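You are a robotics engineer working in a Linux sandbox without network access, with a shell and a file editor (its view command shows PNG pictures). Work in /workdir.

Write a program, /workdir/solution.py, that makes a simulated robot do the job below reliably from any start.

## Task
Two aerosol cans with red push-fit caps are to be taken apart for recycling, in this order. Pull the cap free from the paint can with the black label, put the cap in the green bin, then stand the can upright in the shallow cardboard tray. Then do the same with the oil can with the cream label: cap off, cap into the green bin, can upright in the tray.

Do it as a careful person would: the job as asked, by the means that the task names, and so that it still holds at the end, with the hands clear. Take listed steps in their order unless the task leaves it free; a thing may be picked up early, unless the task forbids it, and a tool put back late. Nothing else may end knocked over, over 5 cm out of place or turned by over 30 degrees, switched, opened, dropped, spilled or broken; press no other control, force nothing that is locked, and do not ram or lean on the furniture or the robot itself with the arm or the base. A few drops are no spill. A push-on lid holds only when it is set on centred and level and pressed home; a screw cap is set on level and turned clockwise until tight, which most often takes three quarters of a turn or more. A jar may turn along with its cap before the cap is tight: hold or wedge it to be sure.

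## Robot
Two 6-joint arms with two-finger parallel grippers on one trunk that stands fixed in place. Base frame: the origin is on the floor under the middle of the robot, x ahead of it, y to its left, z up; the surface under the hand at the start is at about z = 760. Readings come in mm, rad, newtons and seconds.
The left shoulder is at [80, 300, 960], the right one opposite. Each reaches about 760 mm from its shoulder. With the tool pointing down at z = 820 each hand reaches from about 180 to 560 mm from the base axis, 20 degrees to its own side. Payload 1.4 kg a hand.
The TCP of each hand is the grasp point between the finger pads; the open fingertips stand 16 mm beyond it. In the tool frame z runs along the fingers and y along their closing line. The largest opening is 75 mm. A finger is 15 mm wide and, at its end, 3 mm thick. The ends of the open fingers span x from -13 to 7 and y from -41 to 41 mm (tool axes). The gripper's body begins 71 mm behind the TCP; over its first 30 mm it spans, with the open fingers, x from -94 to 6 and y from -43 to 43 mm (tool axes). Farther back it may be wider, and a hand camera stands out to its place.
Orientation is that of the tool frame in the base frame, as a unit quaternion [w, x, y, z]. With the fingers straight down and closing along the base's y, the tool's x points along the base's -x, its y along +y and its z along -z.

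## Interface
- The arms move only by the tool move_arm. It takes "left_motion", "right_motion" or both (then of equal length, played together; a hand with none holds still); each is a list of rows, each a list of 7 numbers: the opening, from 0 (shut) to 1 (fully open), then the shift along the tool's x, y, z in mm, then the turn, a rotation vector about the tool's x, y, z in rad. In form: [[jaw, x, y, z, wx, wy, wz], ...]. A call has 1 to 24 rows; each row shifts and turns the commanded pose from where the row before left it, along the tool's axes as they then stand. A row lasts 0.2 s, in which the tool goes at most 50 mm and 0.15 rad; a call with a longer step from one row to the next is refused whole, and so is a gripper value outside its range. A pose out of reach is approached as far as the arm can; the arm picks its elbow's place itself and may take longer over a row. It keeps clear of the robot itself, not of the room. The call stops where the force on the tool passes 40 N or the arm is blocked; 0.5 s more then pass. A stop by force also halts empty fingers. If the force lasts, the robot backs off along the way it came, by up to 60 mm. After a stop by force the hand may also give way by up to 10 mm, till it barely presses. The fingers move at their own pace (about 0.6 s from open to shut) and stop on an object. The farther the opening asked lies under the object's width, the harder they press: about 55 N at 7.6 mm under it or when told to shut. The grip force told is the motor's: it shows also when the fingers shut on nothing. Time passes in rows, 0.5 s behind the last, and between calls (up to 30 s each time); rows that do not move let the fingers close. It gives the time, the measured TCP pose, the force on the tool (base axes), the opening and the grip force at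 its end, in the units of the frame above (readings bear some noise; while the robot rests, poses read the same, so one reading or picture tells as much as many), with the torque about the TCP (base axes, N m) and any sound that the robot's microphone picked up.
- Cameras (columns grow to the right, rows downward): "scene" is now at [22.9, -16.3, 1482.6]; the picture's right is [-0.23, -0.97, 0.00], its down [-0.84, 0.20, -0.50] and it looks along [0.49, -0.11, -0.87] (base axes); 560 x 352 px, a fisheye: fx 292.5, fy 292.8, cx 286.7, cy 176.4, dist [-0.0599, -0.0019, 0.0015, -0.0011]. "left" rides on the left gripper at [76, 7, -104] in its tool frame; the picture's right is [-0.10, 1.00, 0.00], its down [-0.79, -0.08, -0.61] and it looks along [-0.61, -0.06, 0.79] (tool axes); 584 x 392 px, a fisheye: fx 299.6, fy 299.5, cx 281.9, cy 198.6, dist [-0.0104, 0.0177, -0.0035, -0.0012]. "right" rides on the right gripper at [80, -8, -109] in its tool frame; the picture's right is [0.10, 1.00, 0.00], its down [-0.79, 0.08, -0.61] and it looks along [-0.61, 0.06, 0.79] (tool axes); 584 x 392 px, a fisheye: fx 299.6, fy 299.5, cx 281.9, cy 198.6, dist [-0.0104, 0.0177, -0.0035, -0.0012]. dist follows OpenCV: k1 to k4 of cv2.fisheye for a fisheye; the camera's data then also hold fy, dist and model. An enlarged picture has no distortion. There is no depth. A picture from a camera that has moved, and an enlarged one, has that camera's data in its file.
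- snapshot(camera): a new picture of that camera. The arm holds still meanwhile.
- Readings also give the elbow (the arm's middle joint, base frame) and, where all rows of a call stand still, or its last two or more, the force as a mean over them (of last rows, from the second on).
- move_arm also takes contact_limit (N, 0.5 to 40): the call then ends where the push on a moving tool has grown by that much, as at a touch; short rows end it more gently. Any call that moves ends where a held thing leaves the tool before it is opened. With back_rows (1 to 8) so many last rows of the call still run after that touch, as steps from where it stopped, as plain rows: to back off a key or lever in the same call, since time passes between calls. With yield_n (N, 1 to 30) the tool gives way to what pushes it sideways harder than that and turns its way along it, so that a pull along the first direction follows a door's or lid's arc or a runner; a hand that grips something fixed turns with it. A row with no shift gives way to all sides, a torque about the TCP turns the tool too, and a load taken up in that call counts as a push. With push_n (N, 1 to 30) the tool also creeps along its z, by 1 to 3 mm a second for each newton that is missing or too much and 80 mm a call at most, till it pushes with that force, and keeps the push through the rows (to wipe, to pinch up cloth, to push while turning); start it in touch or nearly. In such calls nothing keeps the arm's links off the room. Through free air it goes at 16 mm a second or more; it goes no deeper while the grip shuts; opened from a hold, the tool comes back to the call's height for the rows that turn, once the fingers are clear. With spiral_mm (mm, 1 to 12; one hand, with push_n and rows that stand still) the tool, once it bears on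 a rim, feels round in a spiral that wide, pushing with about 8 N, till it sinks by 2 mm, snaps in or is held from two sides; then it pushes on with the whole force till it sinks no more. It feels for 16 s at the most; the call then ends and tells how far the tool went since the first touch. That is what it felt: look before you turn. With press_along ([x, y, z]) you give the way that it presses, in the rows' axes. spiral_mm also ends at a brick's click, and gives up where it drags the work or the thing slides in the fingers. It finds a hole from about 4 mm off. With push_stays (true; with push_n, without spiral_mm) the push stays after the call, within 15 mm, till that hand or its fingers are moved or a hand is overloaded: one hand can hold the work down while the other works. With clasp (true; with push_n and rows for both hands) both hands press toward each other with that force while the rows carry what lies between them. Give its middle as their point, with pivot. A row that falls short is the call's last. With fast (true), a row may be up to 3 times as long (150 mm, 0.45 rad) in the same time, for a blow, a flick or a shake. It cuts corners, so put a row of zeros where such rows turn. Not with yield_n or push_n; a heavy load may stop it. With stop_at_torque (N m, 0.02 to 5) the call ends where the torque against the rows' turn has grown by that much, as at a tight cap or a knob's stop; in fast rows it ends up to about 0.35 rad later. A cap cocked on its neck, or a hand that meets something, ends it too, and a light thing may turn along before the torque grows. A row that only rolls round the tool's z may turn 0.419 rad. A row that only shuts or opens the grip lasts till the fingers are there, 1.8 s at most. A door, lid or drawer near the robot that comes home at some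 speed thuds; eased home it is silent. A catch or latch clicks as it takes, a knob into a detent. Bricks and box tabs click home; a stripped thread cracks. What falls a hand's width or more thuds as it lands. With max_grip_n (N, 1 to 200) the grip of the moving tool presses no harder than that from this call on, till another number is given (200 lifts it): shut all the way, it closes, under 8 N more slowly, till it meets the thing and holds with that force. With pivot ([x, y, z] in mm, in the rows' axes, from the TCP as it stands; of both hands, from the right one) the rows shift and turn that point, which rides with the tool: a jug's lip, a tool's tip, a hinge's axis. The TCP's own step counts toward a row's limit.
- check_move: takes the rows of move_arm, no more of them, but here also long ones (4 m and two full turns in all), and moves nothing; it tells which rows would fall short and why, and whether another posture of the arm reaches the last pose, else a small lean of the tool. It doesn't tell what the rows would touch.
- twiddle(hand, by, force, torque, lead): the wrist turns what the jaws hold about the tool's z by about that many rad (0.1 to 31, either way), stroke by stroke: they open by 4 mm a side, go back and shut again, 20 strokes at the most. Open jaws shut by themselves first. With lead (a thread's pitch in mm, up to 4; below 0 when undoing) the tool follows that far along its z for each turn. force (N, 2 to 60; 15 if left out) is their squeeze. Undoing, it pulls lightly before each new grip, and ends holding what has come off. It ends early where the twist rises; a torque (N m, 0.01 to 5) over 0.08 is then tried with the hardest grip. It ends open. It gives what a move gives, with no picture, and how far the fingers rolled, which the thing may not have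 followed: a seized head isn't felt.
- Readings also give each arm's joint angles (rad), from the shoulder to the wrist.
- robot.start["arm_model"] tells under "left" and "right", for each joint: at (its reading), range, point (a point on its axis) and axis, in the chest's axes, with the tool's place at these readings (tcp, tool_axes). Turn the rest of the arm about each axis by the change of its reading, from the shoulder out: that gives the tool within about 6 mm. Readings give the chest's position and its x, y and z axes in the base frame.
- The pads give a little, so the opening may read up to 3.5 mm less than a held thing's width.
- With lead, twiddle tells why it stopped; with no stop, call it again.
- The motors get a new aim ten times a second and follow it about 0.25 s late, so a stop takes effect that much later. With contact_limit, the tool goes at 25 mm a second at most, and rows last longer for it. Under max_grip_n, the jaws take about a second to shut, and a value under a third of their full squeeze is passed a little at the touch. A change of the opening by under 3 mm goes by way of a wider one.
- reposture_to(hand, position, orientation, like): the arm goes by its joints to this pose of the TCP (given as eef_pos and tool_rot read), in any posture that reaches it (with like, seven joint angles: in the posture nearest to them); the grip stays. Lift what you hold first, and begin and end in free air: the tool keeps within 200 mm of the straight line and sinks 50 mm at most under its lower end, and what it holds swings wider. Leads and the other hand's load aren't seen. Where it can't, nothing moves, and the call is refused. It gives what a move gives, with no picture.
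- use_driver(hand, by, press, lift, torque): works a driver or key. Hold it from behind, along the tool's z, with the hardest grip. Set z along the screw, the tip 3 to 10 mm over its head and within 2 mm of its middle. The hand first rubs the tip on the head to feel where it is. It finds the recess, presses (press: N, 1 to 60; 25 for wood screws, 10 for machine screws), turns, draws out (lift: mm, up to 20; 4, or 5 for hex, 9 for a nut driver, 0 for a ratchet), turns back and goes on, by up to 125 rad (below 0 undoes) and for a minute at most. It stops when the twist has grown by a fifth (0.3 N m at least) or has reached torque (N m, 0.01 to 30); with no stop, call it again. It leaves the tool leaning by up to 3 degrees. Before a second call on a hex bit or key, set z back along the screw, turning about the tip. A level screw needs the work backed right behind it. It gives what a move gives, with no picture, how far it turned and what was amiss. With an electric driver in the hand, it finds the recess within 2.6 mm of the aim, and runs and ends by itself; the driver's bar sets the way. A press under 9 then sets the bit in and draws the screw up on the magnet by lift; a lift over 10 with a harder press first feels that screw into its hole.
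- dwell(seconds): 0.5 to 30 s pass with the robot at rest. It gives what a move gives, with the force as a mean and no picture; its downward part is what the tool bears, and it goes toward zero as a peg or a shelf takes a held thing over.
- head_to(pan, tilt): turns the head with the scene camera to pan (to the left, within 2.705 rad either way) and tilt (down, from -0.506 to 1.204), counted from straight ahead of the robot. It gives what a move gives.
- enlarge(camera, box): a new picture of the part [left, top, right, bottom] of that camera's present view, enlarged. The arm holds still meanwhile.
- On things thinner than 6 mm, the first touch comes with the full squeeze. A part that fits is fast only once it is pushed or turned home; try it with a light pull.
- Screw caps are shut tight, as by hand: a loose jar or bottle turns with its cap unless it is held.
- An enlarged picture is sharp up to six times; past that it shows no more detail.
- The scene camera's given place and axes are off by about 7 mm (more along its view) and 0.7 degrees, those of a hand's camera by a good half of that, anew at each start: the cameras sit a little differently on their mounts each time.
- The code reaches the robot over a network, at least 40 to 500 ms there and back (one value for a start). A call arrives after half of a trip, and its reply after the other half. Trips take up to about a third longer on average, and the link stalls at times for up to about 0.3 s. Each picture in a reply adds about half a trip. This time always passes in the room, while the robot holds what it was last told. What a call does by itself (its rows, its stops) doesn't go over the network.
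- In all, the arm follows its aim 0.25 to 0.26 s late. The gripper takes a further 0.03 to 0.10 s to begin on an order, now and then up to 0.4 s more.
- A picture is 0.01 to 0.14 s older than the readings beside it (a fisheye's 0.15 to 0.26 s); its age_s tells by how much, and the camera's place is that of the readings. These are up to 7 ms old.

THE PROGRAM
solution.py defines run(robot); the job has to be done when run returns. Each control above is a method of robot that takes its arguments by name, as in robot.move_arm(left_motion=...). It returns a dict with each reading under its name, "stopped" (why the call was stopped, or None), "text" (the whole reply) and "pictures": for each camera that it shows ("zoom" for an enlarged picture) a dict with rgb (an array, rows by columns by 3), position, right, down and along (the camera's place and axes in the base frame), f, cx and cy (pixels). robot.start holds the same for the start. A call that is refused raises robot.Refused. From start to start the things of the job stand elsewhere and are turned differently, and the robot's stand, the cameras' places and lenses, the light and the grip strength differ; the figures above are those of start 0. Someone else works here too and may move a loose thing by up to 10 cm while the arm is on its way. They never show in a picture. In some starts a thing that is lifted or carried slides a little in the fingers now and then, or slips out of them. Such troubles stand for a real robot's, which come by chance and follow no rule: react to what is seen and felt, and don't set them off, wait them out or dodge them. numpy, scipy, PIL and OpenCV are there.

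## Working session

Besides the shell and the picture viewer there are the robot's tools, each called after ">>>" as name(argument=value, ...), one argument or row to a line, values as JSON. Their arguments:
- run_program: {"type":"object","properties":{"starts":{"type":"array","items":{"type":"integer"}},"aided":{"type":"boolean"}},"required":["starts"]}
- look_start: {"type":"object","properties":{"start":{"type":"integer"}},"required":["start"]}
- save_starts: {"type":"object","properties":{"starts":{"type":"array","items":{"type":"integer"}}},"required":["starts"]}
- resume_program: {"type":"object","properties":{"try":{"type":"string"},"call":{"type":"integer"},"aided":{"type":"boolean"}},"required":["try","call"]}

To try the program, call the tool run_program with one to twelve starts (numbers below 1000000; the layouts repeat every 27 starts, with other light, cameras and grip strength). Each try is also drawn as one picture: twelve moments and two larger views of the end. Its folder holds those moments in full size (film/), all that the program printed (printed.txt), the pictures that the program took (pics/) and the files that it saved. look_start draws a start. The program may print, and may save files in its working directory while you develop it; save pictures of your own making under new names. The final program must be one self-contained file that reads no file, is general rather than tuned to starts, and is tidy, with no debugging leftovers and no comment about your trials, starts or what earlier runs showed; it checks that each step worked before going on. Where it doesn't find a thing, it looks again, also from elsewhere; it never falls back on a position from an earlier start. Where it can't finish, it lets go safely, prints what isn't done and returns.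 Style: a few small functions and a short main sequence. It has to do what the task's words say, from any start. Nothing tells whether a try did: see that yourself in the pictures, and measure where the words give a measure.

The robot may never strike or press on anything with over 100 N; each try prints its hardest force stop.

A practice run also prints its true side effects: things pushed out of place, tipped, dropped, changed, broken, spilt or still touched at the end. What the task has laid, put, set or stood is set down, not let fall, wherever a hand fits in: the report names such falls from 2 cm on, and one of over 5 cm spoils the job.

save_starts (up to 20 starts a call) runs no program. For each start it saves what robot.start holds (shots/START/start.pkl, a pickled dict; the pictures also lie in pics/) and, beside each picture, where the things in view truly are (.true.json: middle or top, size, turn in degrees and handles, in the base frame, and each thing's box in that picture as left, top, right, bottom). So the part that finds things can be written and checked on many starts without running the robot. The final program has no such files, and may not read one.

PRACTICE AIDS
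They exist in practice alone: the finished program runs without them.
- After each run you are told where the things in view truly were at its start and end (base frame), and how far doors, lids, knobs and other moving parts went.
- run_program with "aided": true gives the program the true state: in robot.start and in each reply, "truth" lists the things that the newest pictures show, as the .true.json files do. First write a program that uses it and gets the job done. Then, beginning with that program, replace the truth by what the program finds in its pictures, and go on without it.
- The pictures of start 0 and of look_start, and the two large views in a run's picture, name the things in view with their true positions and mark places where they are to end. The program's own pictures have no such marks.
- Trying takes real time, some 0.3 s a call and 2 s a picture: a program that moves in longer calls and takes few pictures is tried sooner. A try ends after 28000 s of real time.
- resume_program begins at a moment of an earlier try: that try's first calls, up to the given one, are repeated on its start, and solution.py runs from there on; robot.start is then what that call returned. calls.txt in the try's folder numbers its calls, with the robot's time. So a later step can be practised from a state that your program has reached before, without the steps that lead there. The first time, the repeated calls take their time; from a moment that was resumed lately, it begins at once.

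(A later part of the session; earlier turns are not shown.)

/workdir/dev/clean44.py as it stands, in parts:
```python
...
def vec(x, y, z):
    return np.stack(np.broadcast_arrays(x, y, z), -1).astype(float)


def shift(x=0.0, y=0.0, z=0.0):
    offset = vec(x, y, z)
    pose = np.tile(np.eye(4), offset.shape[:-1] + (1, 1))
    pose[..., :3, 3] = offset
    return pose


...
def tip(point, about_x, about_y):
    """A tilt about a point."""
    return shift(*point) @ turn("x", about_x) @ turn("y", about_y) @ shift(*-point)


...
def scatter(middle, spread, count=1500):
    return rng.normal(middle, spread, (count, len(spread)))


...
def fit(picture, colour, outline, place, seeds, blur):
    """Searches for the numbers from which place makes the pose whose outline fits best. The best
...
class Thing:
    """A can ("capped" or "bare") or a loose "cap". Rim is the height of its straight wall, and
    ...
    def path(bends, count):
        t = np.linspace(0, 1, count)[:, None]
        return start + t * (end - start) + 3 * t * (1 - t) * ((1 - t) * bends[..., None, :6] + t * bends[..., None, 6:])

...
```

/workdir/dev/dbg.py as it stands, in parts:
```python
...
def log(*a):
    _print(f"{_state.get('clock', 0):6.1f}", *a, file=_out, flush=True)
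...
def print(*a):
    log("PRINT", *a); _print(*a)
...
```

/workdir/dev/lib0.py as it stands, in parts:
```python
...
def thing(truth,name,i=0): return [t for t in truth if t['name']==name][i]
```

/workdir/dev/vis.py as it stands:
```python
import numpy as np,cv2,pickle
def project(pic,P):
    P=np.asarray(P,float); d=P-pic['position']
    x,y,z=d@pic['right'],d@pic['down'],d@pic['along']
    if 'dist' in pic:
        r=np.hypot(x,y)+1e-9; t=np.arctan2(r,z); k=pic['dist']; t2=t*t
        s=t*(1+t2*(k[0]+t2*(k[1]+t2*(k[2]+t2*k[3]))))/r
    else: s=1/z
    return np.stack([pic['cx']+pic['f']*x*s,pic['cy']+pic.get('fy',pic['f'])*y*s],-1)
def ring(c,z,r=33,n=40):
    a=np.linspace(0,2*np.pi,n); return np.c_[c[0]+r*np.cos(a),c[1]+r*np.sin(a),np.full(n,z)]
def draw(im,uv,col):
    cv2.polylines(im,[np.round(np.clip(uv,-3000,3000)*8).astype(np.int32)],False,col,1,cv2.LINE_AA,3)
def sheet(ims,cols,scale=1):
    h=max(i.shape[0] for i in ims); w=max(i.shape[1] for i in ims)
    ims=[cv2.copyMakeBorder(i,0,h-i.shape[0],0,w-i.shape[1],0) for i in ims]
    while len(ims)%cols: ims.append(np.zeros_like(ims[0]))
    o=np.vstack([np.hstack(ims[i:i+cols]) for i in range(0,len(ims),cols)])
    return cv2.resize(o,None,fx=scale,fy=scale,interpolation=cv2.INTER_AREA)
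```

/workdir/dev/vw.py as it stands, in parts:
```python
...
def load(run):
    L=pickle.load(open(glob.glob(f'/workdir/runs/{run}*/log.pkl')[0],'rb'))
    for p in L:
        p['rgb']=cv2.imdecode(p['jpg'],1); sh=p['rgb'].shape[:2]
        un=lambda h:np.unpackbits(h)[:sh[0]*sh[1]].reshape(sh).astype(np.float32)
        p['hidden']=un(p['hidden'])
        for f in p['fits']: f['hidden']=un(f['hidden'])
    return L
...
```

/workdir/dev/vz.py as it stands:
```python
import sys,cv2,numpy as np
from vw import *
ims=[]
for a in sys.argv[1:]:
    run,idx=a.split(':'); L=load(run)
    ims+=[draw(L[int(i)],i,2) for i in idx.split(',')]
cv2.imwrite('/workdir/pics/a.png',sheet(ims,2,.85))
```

```bash
cd /workdir/dev; python t_s9.py 050 2>/dev/null | cut -c1-105 | head -17; python t_s8.py 050 | head -5;  python t_s8.py 050 | tail -4; grep -B8 -A3 "PRINT the oil" ../runs/050_start810016/out.txt | cut -c1-130; grep -A7 "grasp left oil" ../runs/050_start810016/out.txt | grep fit | cut -c1-110
```

```text
050_start5404    spray r p15 held(along,across) [-10.  -4.] dz -33  stood [-37. -16.] turned -44 [66.0, 6
050_start4329    penet l p15 held(along,across) [-13.  12.] dz -44  stood [-22.   9.] turned -2 [66.0, 66
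050_start5409    penet l p15 held(along,across) [-7.  8.] dz -44  stood [-18.   9.] turned -1 [66.0, 66.0
050_start4324    spray r p15 held(along,across) [-15.  -6.] dz -40  stood [-13. -14.] turned 1 [66.0, 66.
050_start4332    penet l p45 held(along,across) [-10.   3.] dz -34  stood [-14.  10.] turned -2 [66.0, 66
050_start4332    spray l p35 held(along,across) [-15.   1.] dz -30  stood [-14.   7.] turned -1 [66.0, 66
050_start54019   spray r p25 held(along,across) [-17.   3.] dz -21  stood [-12.  -5.] turned -5 [66.0, 66
050_start54019   penet l p25 held(along,across) [-4.  0.] dz -37  stood [-9.  6.] turned 0 [66.0, 66.0, 1
050_start4320    spray r p25 held(along,across) [-10.  -4.] dz -34  stood [ -2. -10.] turned -3 [66.0, 66
050_start5409    spray r p35 held(along,across) [-8.  1.] dz -22  stood [-5. -8.] turned -1 [66.0, 66.0, 
050_start4320    penet l p15 held(along,across) [-8.  0.] dz -30  stood [-9.  3.] turned 0 [66.0, 66.0, 1
050_start4329    spray r p35 held(along,across) [-9.  1.] dz -21  stood [-4. -5.] turned -6 [66.0, 66.0, 
050_start5404    penet l p35 held(along,across) [-7. -2.] dz -19  stood [-1.  3.] turned 0 [66.0, 66.0, 1
050_start4324    penet l p35 held(along,across) [-11.  -3.] dz -20  stood [0. 1.] turned 0 [66.0, 66.0, 1
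14
[-10.   1.] [3. 5.]
[-11.  -1.] [9. 9.]
050_start5404    r p15 true depth 46 planned 76 can err [ -2. -40.] tray err [-13.  10.]
050_start54019   r p25 true depth 53 planned 74 can err [ -9. -10.] tray err [ 4. -9.]
050_start4324    r p15 true depth 61 planned 75 can err [  6. -18.] tray err [-12.   4.]
050_start4332    l p45 true depth 63 planned 75 can err [-2. 17.] tray err [-10.  -1.]
050_start4320    l p15 true depth 66 planned 78 can err [-2.  9.] tray err [-11.   1.]
16 planned [74. 75. 84. 95.] loss [ 9. 13. 19. 26. 30.]
l 8 [-3. 11.] [5. 8.]
r 8 [ -3. -12.] [ 6. 12.]
tray [-9. -2.] [5. 9.]
 479.0 grasp right oil can [328. -75. 858.]p26 [  4.   0. 108.]p25
 484.5    mv r 19 [ 274.2 -423.4 1021.1] off [ 1.4  1.9 -3.1] [-0.1 -0.1  0.7] F [ 1. -0.  2.] op 74.9
 489.1    mv r 19 [ 300.2 -167.3  905.2] off [-2.4  2.7 -1.3] [0.1 0.  0.7] F [ 1. -1.  1.] op 74.9
 489.1   fit 24 right fingers 0.70 [ 2.6  2.9 -1.7]
 489.1   fit 24 right oil can/bare 0.25 [-13.1  11.4  -5.1   1.5  -6.9]
 489.1   fit 24 right oil can/bare 0.57 [31.1 47.9 15.7  1.5 -6.4]
 489.1   fit 24 right oil can/bare 0.59 [34.3 48.7 15.9  0.7 -4.2]
 489.1   fit 24 right oil can/bare 0.59 [34.3 48.5 15.8  0.9 -4.2]
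 489.1 PRINT the oil can is not where it seemed to be
 493.2 withdraw left
 494.8    mv l 4 [  68.7  593.3 1085.5] off [-0.6 -0.  -0.1] [-0.  0.  0.] F [0. 0. 0.] op 74.9
 494.8 withdraw right
 280.4   fit 15 left oil can/capped 0.67 [  5.5  -9.3 -12.5   2.5   1.8]
 280.4   fit 15 left oil can/capped 0.68 [  5.2  -8.9 -12.7   1.9   2.3]
 280.4   fit 15 left oil can/capped 0.65 [  8.3 -10.  -10.1   2.5  -1. ]
 280.4   fit 15 left oil can/capped 0.67 [  6.3  -9.2 -11.9   1.9   1.2]
 402.3   fit 21 left oil can/bare 0.41 [  6.2   0.2 -12.5  -2.4  -1.9]
 402.3   fit 21 left oil can/bare 0.43 [ 11.3   0.6 -12.1   1.3 -26. ]
 402.3   fit 21 left oil can/bare 0.43 [ 12.2   0.6 -12.4   1.1 -26. ]
 402.3   fit 21 left oil can/bare 0.43 [ 11.1   0.8 -12.1   1.1 -26. ]
```

```bash
cd /workdir/dev; awk '$1>400 && $1<480' ../runs/050_start810016/out.txt | cut -c1-125 | uniq | head -42; echo; awk '/ stand /{c++} c==1' ../runs/050_start5404/out.txt | head -18 | cut -c1-120; python vz.py 050_start810016:21,22
```

```text
 402.3    mv l 19 [ 395.1   -1.4 1062.3] off [-0.4 -1.9  1.7] [-0.6 -0.3 -0.7] F [-3.  2. -2.] op 74.9
 402.3   fit 21 left oil can/bare 0.41 [  6.2   0.2 -12.5  -2.4  -1.9]
 402.3   fit 21 left oil can/bare 0.43 [ 11.3   0.6 -12.1   1.3 -26. ]
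 402.3   fit 21 left oil can/bare 0.43 [ 12.2   0.6 -12.4   1.1 -26. ]
 402.3   fit 21 left oil can/bare 0.43 [ 11.1   0.8 -12.1   1.1 -26. ]
 408.7    mv l 19 [ 407.8  -67.4 1017.9] off [-1.8 -0.9 -4. ] [-0.1  0.3 -0.1] F [-1.  2.  0.] op 74.9
 410.3    mv l 4 [ 407.   -66.8 1013.9] off [-2.4 -0.6 -5.8] [ 0.4  0.8 -0. ] F [ 1. -1.  2.] op 74.9
 410.3   fit 22 left oil can/bare 0.29 [-0.1  9.5 -2.3  1.8  2. ]
 410.3   fit 22 left oil can/bare 0.29 [-0.2  9.4 -2.4  1.8  2. ]
 413.1    mv l 5 [411.7 -65.6 999. ] off [ 1.3 -0.8  6.7] [-0.6 -0.7  0.1] F [-0. -0. -2.] op 74.9
 414.9    mv l 5 [ 416.4  -66.6 1008.7] off [0.2 0.1 9.6] [-0.7 -1.2 -0. ] F [ 0. -1. -3.] op 74.9
 414.9   fit 23 left oil can/bare 0.31 [-3.5  0.  -1.6 -0.7  0.7]
 414.9   fit 23 left oil can/bare 0.30 [-3.   0.1 -1.4 -0.7  0.6]
 417.7    mv l 5 [ 419.8  -83.8 1021.6] off [ 0.1 -2.1 -2.4] [ 0.5  0.1 -0. ] F [-3.  3.  0.] op 74.9
 419.5    mv l 5 [ 419.4  -86.1 1008.7] off [ 0.5 -1.9 -1.4] [ 0.3  0.1 -0. ] F [-3.  3.  2.] op 74.9
 421.5    mv l 6 [ 424.  -107.8 1010.4] off [ 0.6 -1.6 -1.6] [0.3 0.2 0.2] F [-2.  4.  0.] op 74.9
 423.2    mv l 1 [ 424.4 -107.9 1010.2] off [ 0.2 -1.5 -1.4] [0.3 0.1 0.1] F [-1.  1.  1.] op 65.0
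 425.2    mv l 6 [ 424.7 -107.8 1015.2] off [ 2.6 -2.2 32.6] [-3.6 -4.8  0.1] F [ 0.  0. -3.] op 65.0
 426.9    mv r 5 [413.4 -99.  948.6] off [-1.3  1.8 -2.8] [0.1 0.6 0.3] F [-2.  1.  2.] op 64.0
 428.9    mv r 1 [413.4 -98.2 949. ] off [-1.3  1.  -3.2] [0.  0.7 0.2] F [-0. -0.  0.] op 74.9
 431.5    mv r 9 [ 368.9 -192.4  951.7] off [-2.8  1.   0.3] [-0.1 -0.1  0.2] F [ 4.  1. -1.] op 74.9
 436.6    mv r 18 [ 296.4 -418.8 1030.9] off [-1.6 -1.4  1.3] [ 0.2  0.  -0.6] F [ 0.  2. -2.] op 74.9
 441.0    mv r 18 [  68.  -596.4 1086.7] off [-1.9  1.5 -0.5] [ 0.1 -0.2 -0.5] F [ 1.  1. -2.] op 74.9
 441.0 put_aside left right
 446.3    mv l 13 [331.5 -83.1 924.7] off [ 5.4 -8.  28. ] [-4.2 -3.5 -0. ] F [ 2. -0. -4.] op 65.0
 446.3 stand left [327. -78. 868.]p25
 446.3 set_down left [327. -78. 868.]p25
 448.5    mv l 7 [326.2 -77.4 904.3] off [ 5.8 -8.8 18.4] [-3.5 -2.8 -0.4] F [-0.  1. -1.] op 65.0
 450.5    mv l 6 [326.1 -77.  882.4] off [  6.3 -10.1  19.3] [-3.7 -2.9 -0.3] F [-0. -0.  0.] op 65.0
 452.1    mv l 4 [327.  -78.4 876.6] off [  5.9 -10.   18.1] [-3.8 -2.9 -0.4] F [-0.  0. -0.] op 65.0
 453.6    mv l 4 [326.2 -79.2 869.4] off [ 6.3 -9.  18.3] [-3.5 -2.6 -0.3] F [ 0. -1.  0.] op 65.0
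 455.3    mv l 4 [326.1 -78.2 862.9] off [ 6.7 -9.1 17.8] [-3.4 -2.6 -0. ] F [-1.  0. -1.] op 65.0
 456.9    mv l 4 [327.6 -80.2 858.4] off [ 5.7 -7.1 15.3] [-2.8 -2.2  0.2] F [-0.  0.  1.] op 65.0
 458.5    mv l 4 [328.2 -81.1 858.4] off [ 4.1 -4.3  8.3] [-1.6 -1.5  0.2] F [-1.  1.  1.] op 64.6
 460.1    mv l 4 [327.9 -81.2 858.2] off [ 2.8 -1.3  1.5] [-0.4 -0.8  0. ] F [-1.  1.  1.] op 64.6
 461.7    mv l 4 [328.9 -81.5 857.6] off [ 0.5  1.9 -4.9] [1.  0.1 0. ] F [-2.  2.  3.] op 64.6
 463.2    mv l 4 [328.7 -82.2 857.7] off [ 0.2  0.7 -3.1] [0.2 0.1 0.2] F [-1.  1.  3.] op 64.6
 464.4    mv l 1 [329.1 -82.4 858.2] off [-0.2  0.9 -3.6] [0.3 0.2 0.1] F [-1. -0.  3.] op 74.9
 466.8    mv l 8 [327.5 -81.3 900.1] off [ 1.6 -1.1  8.1] [-0.6 -0.6  0.1] F [-0. -0. -3.] op 74.9
 468.8    mv l 6 [309.6 -40.8 922.6] off [-2.9  2.8 -1.3] [ 0.3  0.3 -0.4] F [ 1. -3. -1.] op 74.9
 474.5    mv l 19 [ 306.3  355.3 1046.3] off [-0.   0.9  1.5] [ 0.1 -0.2  0.1] F [-1. -0. -3.] op 74.9
 479.0    mv l 19 [  68.2  593.2 1084.7] off [-2.1  1.7  1.5] [-0.1 -0.2 -0.1] F [ 1. -1. -2.] op 74.9

 205.3 stand right [659.  -6. 884.]p15
 205.3 set_down right [659.  -6. 884.]p15
 208.3    mv r 7 [659.4  -7.2 963.9] off [ 5.1  3.1 32.1] [ 2.1 -5.8  1.4] F [2. 0. 0.] op 64.0
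 210.4    mv r 7 [658.8  -6.3 938.6] off [ 5.8  3.3 27.4] [ 2.2 -5.7  1.5] F [ 0. -0.  0.] op 64.0
 212.6    mv r 7 [659.   -5.9 905.9] off [ 6.2  3.1 30.1] [ 2.  -5.5  1.1] F [-2. -0.  0.] op 64.0
 214.1    mv r 4 [657.7  -6.5 900.1] off [ 8.   3.4 28.9] [ 1.8 -5.3  0.7] F [ 1.  0. -0.] op 64.0
 215.6    mv r 4 [657.   -6.4 888.1] off [10.5  3.7 33.9] [ 2.  -6.   0.4] F [-9. -2. -1.] op 64.0
 217.1    mv r 4 [660.7  -6.  888. ] off [ 9.2  3.5 27. ] [ 1.8 -5.3  0.5] F [-5. -2.  0.] op 64.0
 218.6    mv r 4 [661.   -5.7 887.8] off [ 7.7  3.1 20.2] [ 1.5 -4.4  0.7] F [-2. -2. -1.] op 64.0
 220.1    mv r 4 [661.8  -5.7 887.3] off [ 5.4  2.7 13.7] [ 1.  -3.3  0.5] F [-7. -2. -0.] op 64.0
 221.7    mv r 4 [661.8  -5.6 887. ] off [3.1 2.1 7. ] [ 0.5 -2.2  0.4] F [-4. -1.  0.] op 64.0
 223.2    mv r 4 [661.3  -4.7 887. ] off [1.2 0.7 0. ] [ 0.  -1.1  0.3] F [ 1. -0.  1.] op 64.0
 224.7    mv r 4 [661.2  -4.7 886.6] off [-0.5 -0.8 -6.6] [-0.5 -0.1  0.1] F [-1. -0.  1.] op 64.0
 226.2    mv r 4 [661.2  -4.6 886.7] off [ 0.  -0.1 -3.1] [-0.1 -0.   0.1] F [-0.  0.  1.] op 64.0
 227.3    mv r 1 [661.5  -4.9 886.6] off [-0.3  0.2 -3. ] [-0.1 -0.1  0.2] F [ 2. -0.  1.] op 75.0
 229.4    mv r 7 [661.9  -6.3 916.2] off [-0.4  1.4 20.4] [ 0.6 -1.6  0.5] F [ 2.  0. -3.] op 75.0
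 231.3    mv r 6 [643.9 -53.3 919.5] off [-4.5  1.6 10.6] [ 0.6 -0.4  1.1] F [ 8.  2. -1.] op 75.0
 233.0 withdraw left
```

View /workdir/pics/a.png

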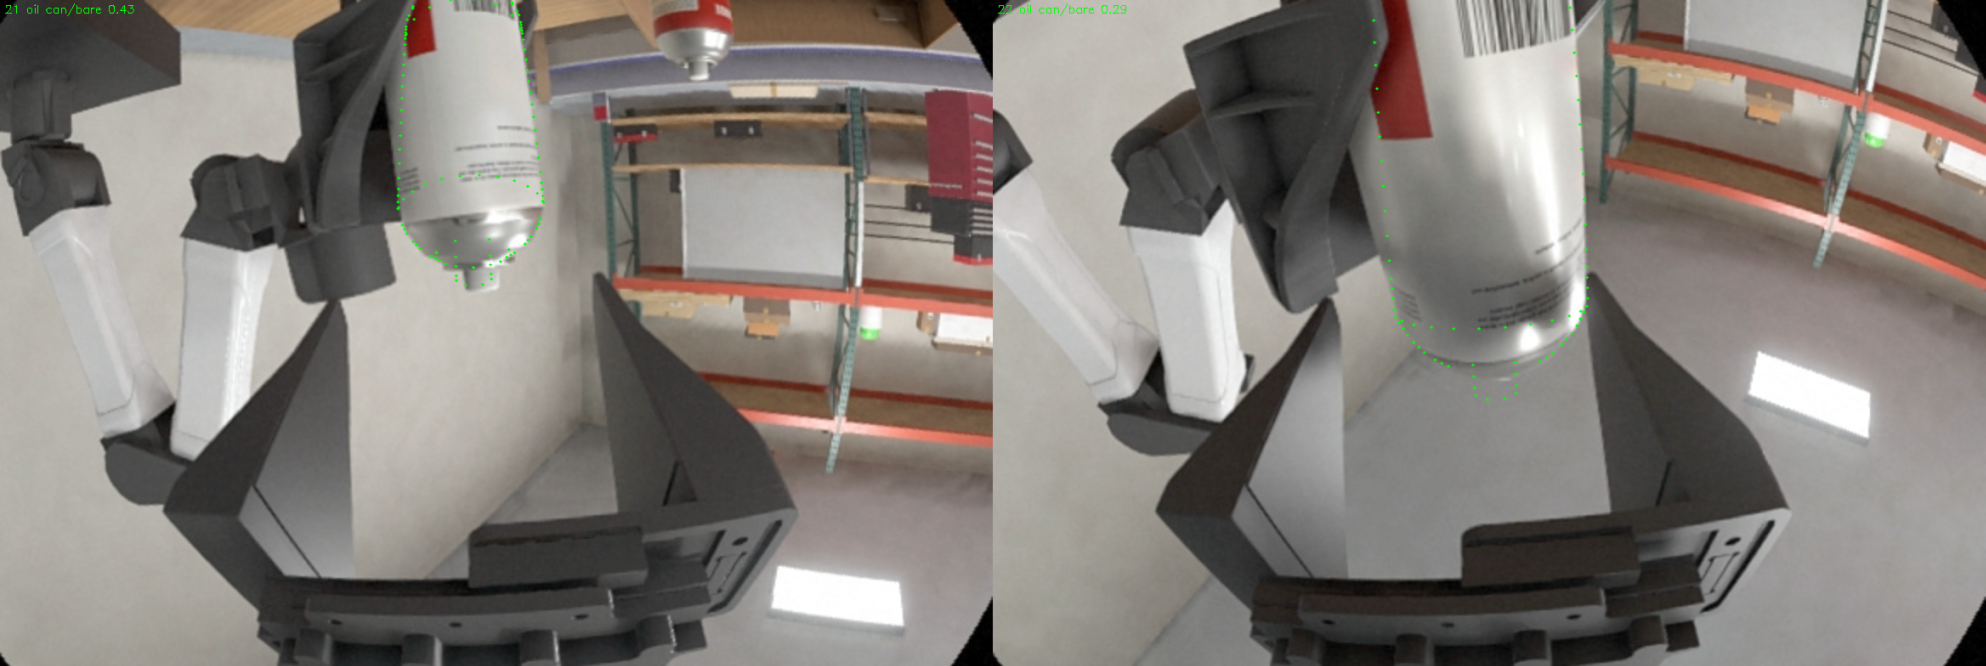

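```bash
cd /workdir/dev; grep -v " mv " ../runs/029_start1088/out.txt | grep -v "scene\|zoom" | head -24 | cut -c1-110; cat > t_s10.py <<'EOF'
import sys,pickle,glob; sys.path.insert(0,'/workdir/dev')
import numpy as np, cv2
import clean44 as S
from vw import load
np.set_printoptions(precision=0,suppress=True,linewidth=200)
def refit(picture, thing, pose, height, doubts, limit):
    def place(x, y, z, about_x, about_y):
        if limit: about_x, about_y = limit*np.tanh(about_x/limit), limit*np.tanh(about_y/limit)
        return pose @ S.shift(x, y, z) @ S.tip(S.vec(0, 0, height), about_x, about_y)
    lean=.008*min(doubts)
    fits=[S.fit(picture, "red", thing.outline, place, S.scatter(0, [d,d,.75*d,lean,lean], 4000), blur + d / 8) for d in doubts for blur in (1, 2.5)]
    return [(float(s),np.degrees(limit*np.tanh(n[3:]/limit) if limit else n[3:]),n[:3]) for s,_,n in fits]
runs=sorted(d.split('/')[-2] for d in glob.glob('/workdir/runs/0[45]*/log.pkl') if d.split('/')[-2][:3] in('041','047','048','050'))
out=[]
for run in runs[int(sys.argv[1])::2]:
    L=load(run); prev=False
    for i,p in enumerate(L):
        fs=[f for f in p['fits'] if 'can/' in f['name']]
        if p['camera'] not in('left','right') or not fs: prev=False; continue
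        was,prev=prev,True
        if was or fs[0]['name']!='oil can/bare': continue
        f=fs[0]; th=S.Thing('c','bare',130,162,False)
        out.append((run,i,{lim:refit(dict(p,hidden=f['hidden']),th,f['start'],109,(16,32),lim) for lim in (0,.28)}))
pickle.dump(out,open(f'lean{sys.argv[1]}.pkl','wb'))
EOF
export OMP_NUM_THREADS=1 OPENBLAS_NUM_THREADS=1; (python t_s10.py 0 > o0.txt 2>&1 &  python t_s10.py 1 > o1.txt 2>&1; wait); cat o0.txt o1.txt; python - <<'EOF'
import pickle,numpy as np
np.set_printoptions(precision=0,suppress=True,linewidth=200)
out=pickle.load(open('/workdir/dev/lean0.pkl','rb'))+pickle.load(open('/workdir/dev/lean1.pkl','rb'))
print(len(out))
for run,i,r in out:
    if any(np.ptp([f[1][1] for f in fs])>5 or abs(fs[0][1]).max()>10 for fs in r.values()):
        print(run,i); 
        for lim,fs in r.items(): print('   ',lim,[f"{s:.2f} {l}" for s,l,_ in fs])
EOF
```

```text
  63.7 withdraw left
  65.1 withdraw right
  66.5 survey
  68.8 grasp right paint can [ 326. -566.  935.]p40 [  3.   0. 175.]p40
  84.1   fit 3 right fingers 0.93 [ 6.7  2.1 -2.9]
  84.1   fit 3 right paint can/capped 0.65 [ 25.7 -31.5   7.6  17.6   7. ]
  84.1   fit 3 right paint can/capped 0.65 [ 26.5 -30.4   3.6  17.2  -1.7]
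  84.1 PRINT the paint can is not where it seemed to be
  87.0 withdraw left
  88.4 withdraw right
  89.8 survey
  96.0 grasp right paint can [ 326. -565.  935.]p50 [  3.   0. 175.]p50
 107.6   fit 7 right paint can/capped 0.53 [ 16.1 -33.8  -1.1  21.9   2.1]
 107.6   fit 7 right paint can/capped 0.58 [ 22.9 -34.3  -3.6  21.4  10. ]
 112.6   fit 8 right paint can/capped 0.56 [-10.2   2.7   1.5   3.4   2.1]
 112.6   fit 8 right paint can/capped 0.58 [-11.1   2.3   1.7   3.9   2.3]
 122.4   WEIGH 0.59 due 0.011
 133.1 grasp left paint can [377. -24. 965.]p7 [ 4.  0. 29.]p-0
 143.3   fit 9 left fingers 0.89 [ 2.1 -0.8 -2.1]
 143.3   fit 9 left paint can/capped 0.33 [ -1.2 -11.3  17.3  -3.5   2.8]
 143.3   fit 9 left paint can/capped 0.33 [ -0.5 -11.2  16.5  -3.5   2.3]
 143.3   fit 9 left paint can/capped 0.33 [ -0.1 -11.8  16.   -3.8   2.1]
 143.3   fit 9 left paint can/capped 0.33 [  0.5 -11.4  17.1  -3.5   2.1]
 143.3 PRINT the paint can is not where it was
45
041_start5404 21
    0 ['0.37 [-3. -3.]', '0.35 [-3. -9.]', '0.37 [-2. -3.]', '0.37 [-3. -2.]']
    0.28 ['0.37 [-3. -3.]', '0.37 [-2. -3.]', '0.37 [-2. -3.]', '0.37 [-2. -3.]']
041_start5407 21
    0 ['0.36 [-0. -3.]', '0.36 [0. 4.]', '0.36 [0. 4.]', '0.36 [0. 4.]']
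    0.28 ['0.36 [-0. -3.]', '0.36 [1. 4.]', '0.36 [-0. -3.]', '0.36 [0. 4.]']
041_start5415 23
    0 ['0.41 [5. 3.]', '0.41 [5. 3.]', '0.41 [5. 3.]', '0.39 [ 4. -5.]']
    0.28 ['0.41 [5. 3.]', '0.40 [ 4. -4.]', '0.41 [5. 3.]', '0.41 [5. 3.]']
047_start4320 21
    0 ['0.34 [ -1. -11.]', '0.34 [ -1. -11.]', '0.34 [ -1. -11.]', '0.33 [ -0. -11.]']
    0.28 ['0.36 [ 1. -2.]', '0.35 [ -1. -11.]', '0.36 [ 1. -1.]', '0.36 [ 1. -1.]']
047_start4324 22
    0 ['0.36 [-3. -6.]', '0.36 [-3. -6.]', '0.36 [-3. -7.]', '0.36 [-3. -7.]']
    0.28 ['0.35 [-3. -8.]', '0.36 [-4. -7.]', '0.36 [-4. -6.]', '0.35 [-3. -3.]']
048_start270006 21
    0 ['0.37 [ 6. -8.]', '0.37 [ 6. -8.]', '0.36 [ 6. -1.]', '0.36 [ 6. -2.]']
    0.28 ['0.37 [ 6. -7.]', '0.37 [ 6. -7.]', '0.36 [ 6. -1.]', '0.37 [ 6. -8.]']
048_start54014 21
    0 ['0.49 [ 0. -2.]', '0.48 [ 0. -2.]', '0.48 [ 0. -2.]', '0.45 [  1. -22.]']
    0.28 ['0.49 [ 0. -2.]', '0.49 [ 0. -2.]', '0.48 [ 0. -2.]', '0.48 [ 0. -2.]']
050_start4329 21
    0 ['0.35 [ 8. -5.]', '0.35 [ 8. -5.]', '0.35 [8. 1.]', '0.35 [ 8. -5.]']
    0.28 ['0.35 [8. 1.]', '0.35 [ 8. -5.]', '0.35 [ 8. -5.]', '0.35 [8. 0.]']
050_start5409 21
    0 ['0.44 [ 6. -1.]', '0.46 [ 6. -8.]', '0.44 [ 6. -2.]', '0.44 [ 6. -1.]']
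    0.28 ['0.46 [ 6. -8.]', '0.46 [ 6. -8.]', '0.44 [ 6. -1.]', '0.44 [ 6. -2.]']
041_start5403 26
    0 ['0.35 [-3.  2.]', '0.34 [-4. -6.]', '0.35 [-4.  1.]', '0.35 [-3.  1.]']
    0.28 ['0.35 [-4.  1.]', '0.35 [-4.  2.]', '0.35 [-3.  1.]', '0.35 [-4.  2.]']
041_start5409 21
    0 ['0.37 [ 8. -6.]', '0.37 [ 8. -6.]', '0.35 [ 10. -15.]', '0.38 [ 8. -6.]']
    0.28 ['0.38 [ 8. -6.]', '0.38 [ 7. -5.]', '0.38 [ 7. -5.]', '0.37 [ 7. -5.]']
041_start5413 21
    0 ['0.32 [-10. -10.]', '0.33 [-10.   4.]', '0.34 [-11.  -8.]', '0.35 [-11.  -6.]']
    0.28 ['0.24 [2. 8.]', '0.29 [-9.  5.]', '0.35 [-11.  -7.]', '0.34 [-10.  -7.]']
047_start4325 22
    0 ['0.39 [-1. -9.]', '0.39 [-1. -9.]', '0.39 [-1. -8.]', '0.39 [-1. -9.]']
    0.28 ['0.39 [-1. -9.]', '0.39 [-1. -8.]', '0.38 [-1. -3.]', '0.39 [-1. -8.]']
047_start4333 22
    0 ['0.15 [-5.  2.]', '0.18 [0. 2.]', '0.33 [-11.  -6.]', '0.26 [-6. -6.]']
    0.28 ['0.17 [1. 2.]', '0.15 [-5.  3.]', '0.32 [-10.  -7.]', '0.26 [-8. -4.]']
047_start4345 21
    0 ['0.38 [-6. -0.]', '0.37 [-7. -1.]', '0.36 [-5. -8.]', '0.35 [-5. -8.]']
    0.28 ['0.38 [-7. -0.]', '0.37 [-6.  1.]', '0.36 [-6. -8.]', '0.36 [-5. -8.]']
048_start54017 21
    0 ['0.33 [ -8. -10.]', '0.35 [-9. -7.]', '0.35 [-9. -8.]', '0.35 [-9. -6.]']
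    0.28 ['0.34 [-9. -8.]', '0.34 [-9. -1.]', '0.36 [-9. -7.]', '0.36 [-9. -7.]']
048_start810016 27
    0 ['0.51 [ -5. -24.]', '0.54 [-2. -4.]', '0.54 [-2. -4.]', '0.54 [-2. -4.]']
    0.28 ['0.55 [-2. -5.]', '0.54 [-2. -5.]', '0.54 [-2. -4.]', '0.54 [-2. -4.]']
050_start810016 21
    0 ['0.40 [-2. -2.]', '0.41 [-2. -2.]', '0.40 [  1. -25.]', '0.43 [  1. -27.]']
    0.28 ['0.41 [-2. -2.]', '0.36 [-2. -3.]', '0.36 [-2. -3.]', '0.35 [  1. -12.]']
```

```bash
cd /workdir/dev; ls; cat mk.sh; grep -n "def refit" -A70 p6_see.py
```

```text
bak26
bak27
bak31
bak41
bak43
bak49
c1.py
c10.py
c11.py
c2.py
c3.py
c4.py
c5.py
c6.py
c7.py
c8.py
c9.py
chk.py
clean44.py
dbg.py
ds.py
e1.py
e2.py
e3.py
e4.py
e5.py
ed.py
ed28.py
ed46.py
ed_tidy.py
f0.txt
f1.txt
f2.txt
g0.txt
g1.txt
gt.pkl
held.pkl
kin.py
lean0.pkl
lean1.pkl
lib0.py
m1.txt
mk.sh
mkd.sh
mkx.sh
o0.txt
o1.txt
old
out.txt
p1_head.py
p2_vision.py
p3_world.py
p4_plan.py
p5_robot.py
p6_see.py
p7_steps.py
sm.py
sub.py
t1.py
t2.py
t3.py
t_bin.py
t_fake.py
t_fake2.py
t_finger.py
t_finger2.py
t_first.py
t_lay.py
t_lying.py
t_lying2.py
t_plan.py
t_plate.py
t_s10.py
t_s2.py
t_s3.py
t_s4.py
t_s5.py
t_s6.py
t_s7.py
t_s8.py
t_s9.py
t_sag.py
t_scene.py
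t_sight.py
t_tray.py
t_tray2.py
t_tray2s.py
t_tray3.py
t_tray4.py
t_tray4s.py
t_wedge.py
t_z.py
tr.py
tray0.pkl
tray1.pkl
unused.py
v1.py
v2.py
v3.py
v4.py
v5.py
vis.py
vs.py
vw.py
vz.py
x_drop.py
x_hide.py
x_move.py
x_nohand.py
x_pull.py
x_state.py
x_state2.py
#!/bin/bash
# ./mk.sh [extra debug parts]
cd /workdir/dev; cat p[1-7]_*.py "$@" > ../solution.py; python -c "import ast;ast.parse(open('../solution.py').read())"; wc -l ../solution.py
74:def refit(picture, thing, pose, height, doubts):
75-    """Fits a thing near a pose, letting it lean about a point of its axis; returns score and pose."""
76-    def place(x, y, z, about_x, about_y):
77-        return pose @ shift(x, y, z) @ tip(vec(0, 0, height), about_x, about_y)
78-
79-    lean = 0.008 * min(doubts)
80-    return best_fit([fit(picture, "red", thing.outline, place,
81-                         scatter(0, [doubt, doubt, 0.75 * doubt, lean, lean], 4000), blur + doubt / 8)
82-                     for doubt in doubts for blur in (1, 2.5)])[:2]
83-
84-
85-def past_walls(cell, picture, spot):
86-    """A picture without the boxes' walls that stand between its camera and a spot on the table."""
87-    ends = np.array([picture["position"], vec(*spot[:2], TABLE)])
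88-    walls = [wall for box in (cell.bin, cell.tray) if box.pose is not None for wall in box.solids(hollow=True)]
89-    between = [wall for wall in walls if carry(inverse(wall.pose), ends)[:, np.argmin(wall.half)].prod() < 0]
90-    return without(picture, between)
91-
92-
93-def confirmed(cell, picture, thing, pose):
94-    """Whether a thing shows at a pose also in an enlarged picture, and no other thing is there."""
95-    middle = carry(pose, vec([0], 0, thing.height / 2))
96-    others = [other for other in cell.loose_things() if other.done and other is not thing]
97-    if any(norm(other.middle() - middle[0]) < 50 for other in others):
98-        return False
99-    corner = np.clip(project(picture, middle)[0] - 70, 0, np.array(picture["hidden"].shape[::-1]) - 140).astype(int)
100-    close = past_walls(cell, scene_picture(cell, [*corner.tolist(), *(corner + 140).tolist()]), middle[0])
101-    score, seen = refit(close, thing, pose, thing.height / 2, NARROW_DOUBT)
102-    return score > SEEN[thing.kind] and label_fits(close, thing, seen)
103-
104-
105-def find_thing(cell, picture, thing, anywhere):
106-    """Finds a thing as it last stood; with anywhere, also standing or lying at any red patch."""
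107-    searches = []
108-    if thing.pose is not None:
109-        searches.append((standing, scatter(thing.pose[:2, 3], [40, 40] if anywhere else [10, 10], 600)))
110-    for patch in patches(picture, "red") if anywhere else []:
111-        red_at = 25 if thing.kind == "cap" else thing.rim if thing.banded or thing.kind == "capped" else 15
112-        upright, flat = on_level(picture, patch, TABLE + red_at), on_level(picture, patch, TABLE + RADIUS)
113-        if len(upright) and cell.table_depth(upright.mean(0)) > -40:
114-            searches.append((standing, scatter(upright.mean(0)[:2], [30, 30], 600)))
115-        if len(flat) and cell.table_depth(flat.mean(0)) > -40 and thing.pose is not None:
116-            searches.append((thing.lying, scatter([*flat.mean(0)[:2], 0], [thing.rim / 3, thing.rim / 3, 3], 4000)))
117-    fits = [fit(past_walls(cell, picture, seeds.mean(0)), "red", thing.outline, place, seeds, 2.5)
118-            for place, seeds in searches]
119-    for score, pose, _ in sorted(fits, key=lambda found: -found[0])[:4]:
120-        if score > (0.7 if anywhere else 0.4) * SEEN[thing.kind] and confirmed(cell, picture, thing, pose):
121-            thing.pose = pose
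122-            thing.done = cell.at_home(thing)
123-            hide(picture, carry(pose, thing.hull()))
124-            return True
125-    return False
126-
127-
128-def scene_picture(cell, box=None):
129-    """A picture of the scene camera, with the arms and their loads left out."""
130-    picture = cell.snapshot("scene", box)
131-    for arm in cell.arms:
132-        posture = posture_of(arm.hand, arm.tool)
133-        balls, shoulder = arm_balls(arm.hand, posture), pivots(arm.hand, posture)[2]
134-        centres = np.vstack([balls.centres, carry(shoulder, vec(0, 0, np.linspace(0, UPPER_ARM, 6)))])
135-        for centre, radius in zip(centres, np.r_[balls.radii + 8, [54] * 6]):
136-            hide(picture, centre + radius * aim(*grid(np.arange(12) * np.pi / 6, np.linspace(-1.3, 1.3, 6)))[:, :3, 2])
137-        if arm.load:
138-            hide(picture, carry(arm.load.pose, arm.load.hull()), rim=6)
139-    return picture
140-
141-
142-def look_round(cell, pan=0.0):
143-    """Turns the head toward the table and takes a picture."""
144-    cell.call("head_to", pan=pan, tilt=0.9)
```

```bash
cd /workdir/dev; grep -n "def stand(" -B2 -A60 p7_steps.py; grep -n "OVER_TABLE" *.py | grep "^p"
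```

```text
140-
141-
142:def stand(arm, goal):
143-    """Stands the load down from above a tool pose. The open hand rises off it before it draws
144-    back, so that no finger drags it along."""
145-    set_down(arm, goal)
146-    arm.glide([shift(z=OVER_TABLE) @ arm.tool], 20.0)
147-    arm.glide([arm.tool @ shift(z=-STAND_OFF / 2)])
148-
149-
150-def make_room(cell, arm, tools):
151-    """Gets the other arm out of the way of these tool poses."""
152-    other, balls = cell.other(arm), arm_balls(arm.hand, posture_of(arm.hand, tools))
153-    if other.load:
154-        busy = Balls(balls.centres.reshape(-1, 3), np.tile(balls.radii, len(tools)))
155-        other.travel(plan_aside(cell, other, [busy], other.tool))
156-    else:
157-        park(other)
158-
159-
160-def put_aside(cell, arm, taker):
161-    """Sets the arm's load down on the table, where the taker can reach it."""
162-    thing, goal = arm.load, plan_relay(cell, arm, taker)
163-    make_room(cell, arm, shift(z=[0, OVER_TABLE]) @ goal)
164-    arm.travel(shift(z=OVER_TABLE) @ goal)
165-    stand(arm, goal)
166-    if thing.kind == "cap":
167-        thing.pose = standing(*thing.pose[:2, 3])
168-
169-
170-def empty_hands(cell, upright=True):
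171-    """Sets whatever the hands hold on the table. A can that is held by its foot has to change
172-    hands if it is to stand upright."""
173-    for arm in cell.arms:
174-        if arm.load and not (upright and arm.holds_foot()) and len(cell.carriers(arm.load)) < 2:
175-            put_aside(cell, arm, cell.other(arm) if arm.load.kind == "cap" else arm)
176-    for arm in cell.arms:
177-        if arm.holds_foot():
178-            put_aside(cell, hand_over(cell, arm), cell.other(arm))
179-
180-
181-def relay(cell, arm, taker):
182-    """Passes the arm's load to the taker by way of the table."""
183-    thing = arm.load
184-    put_aside(cell, arm, taker)
185-    empty_hands(cell)
186-    pick_up(cell, thing, [taker])
187-
188-
189-def put_in_bin(cell, arm, goal):
190-    """Sets the held cap on the bin's floor and checks that it is there. If it has caught between
191-    the open fingers, they grip it again."""
192-    cap, grip = arm.load, arm.grip
193-    make_room(cell, arm, shift(z=[0, OVER_BIN, OVER_BIN + 50]) @ goal)
194-    arm.travel(shift(z=OVER_BIN) @ goal)
195-    goal = sight_bin(cell, arm) @ goal
196-    arm.settle(shift(z=OVER_BIN) @ goal, within=(6, 3, 6))
197-    set_down(arm, goal)
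198-    arm.nudge(shift(z=OVER_BIN) @ goal)
199-    picture = arm.look()
200-    if cap_between_fingers(arm, picture):
201-        arm.take(cap, grip)
202-    else:
p4_plan.py:8:OVER_BIN, OVER_TRAY, OVER_TABLE = 145.0, 100.0, 50.0
p4_plan.py:30:def reach(arm, poses, ways, solids, rise=OVER_TABLE):
p4_plan.py:72:    tools, eases = plan_stand(arm, points, way[None], solids, OVER_TABLE)
p4_plan.py:78:    picks = plan_stand(taker, points, grips(replace(thing, pose=np.eye(4))), solids, OVER_TABLE)[1].max(1)
p4_plan.py:87:    can, solids, moves = arm.load, cell.solids(arm.load), [(0, STAND_OFF), (OVER_TABLE, 0)]
p7_steps.py:81:    arm.glide([shift(z=OVER_TABLE) @ arm.tool], 20.0)
p7_steps.py:146:    arm.glide([shift(z=OVER_TABLE) @ arm.tool], 20.0)
p7_steps.py:163:    make_room(cell, arm, shift(z=[0, OVER_TABLE]) @ goal)
p7_steps.py:164:    arm.travel(shift(z=OVER_TABLE) @ goal)
```

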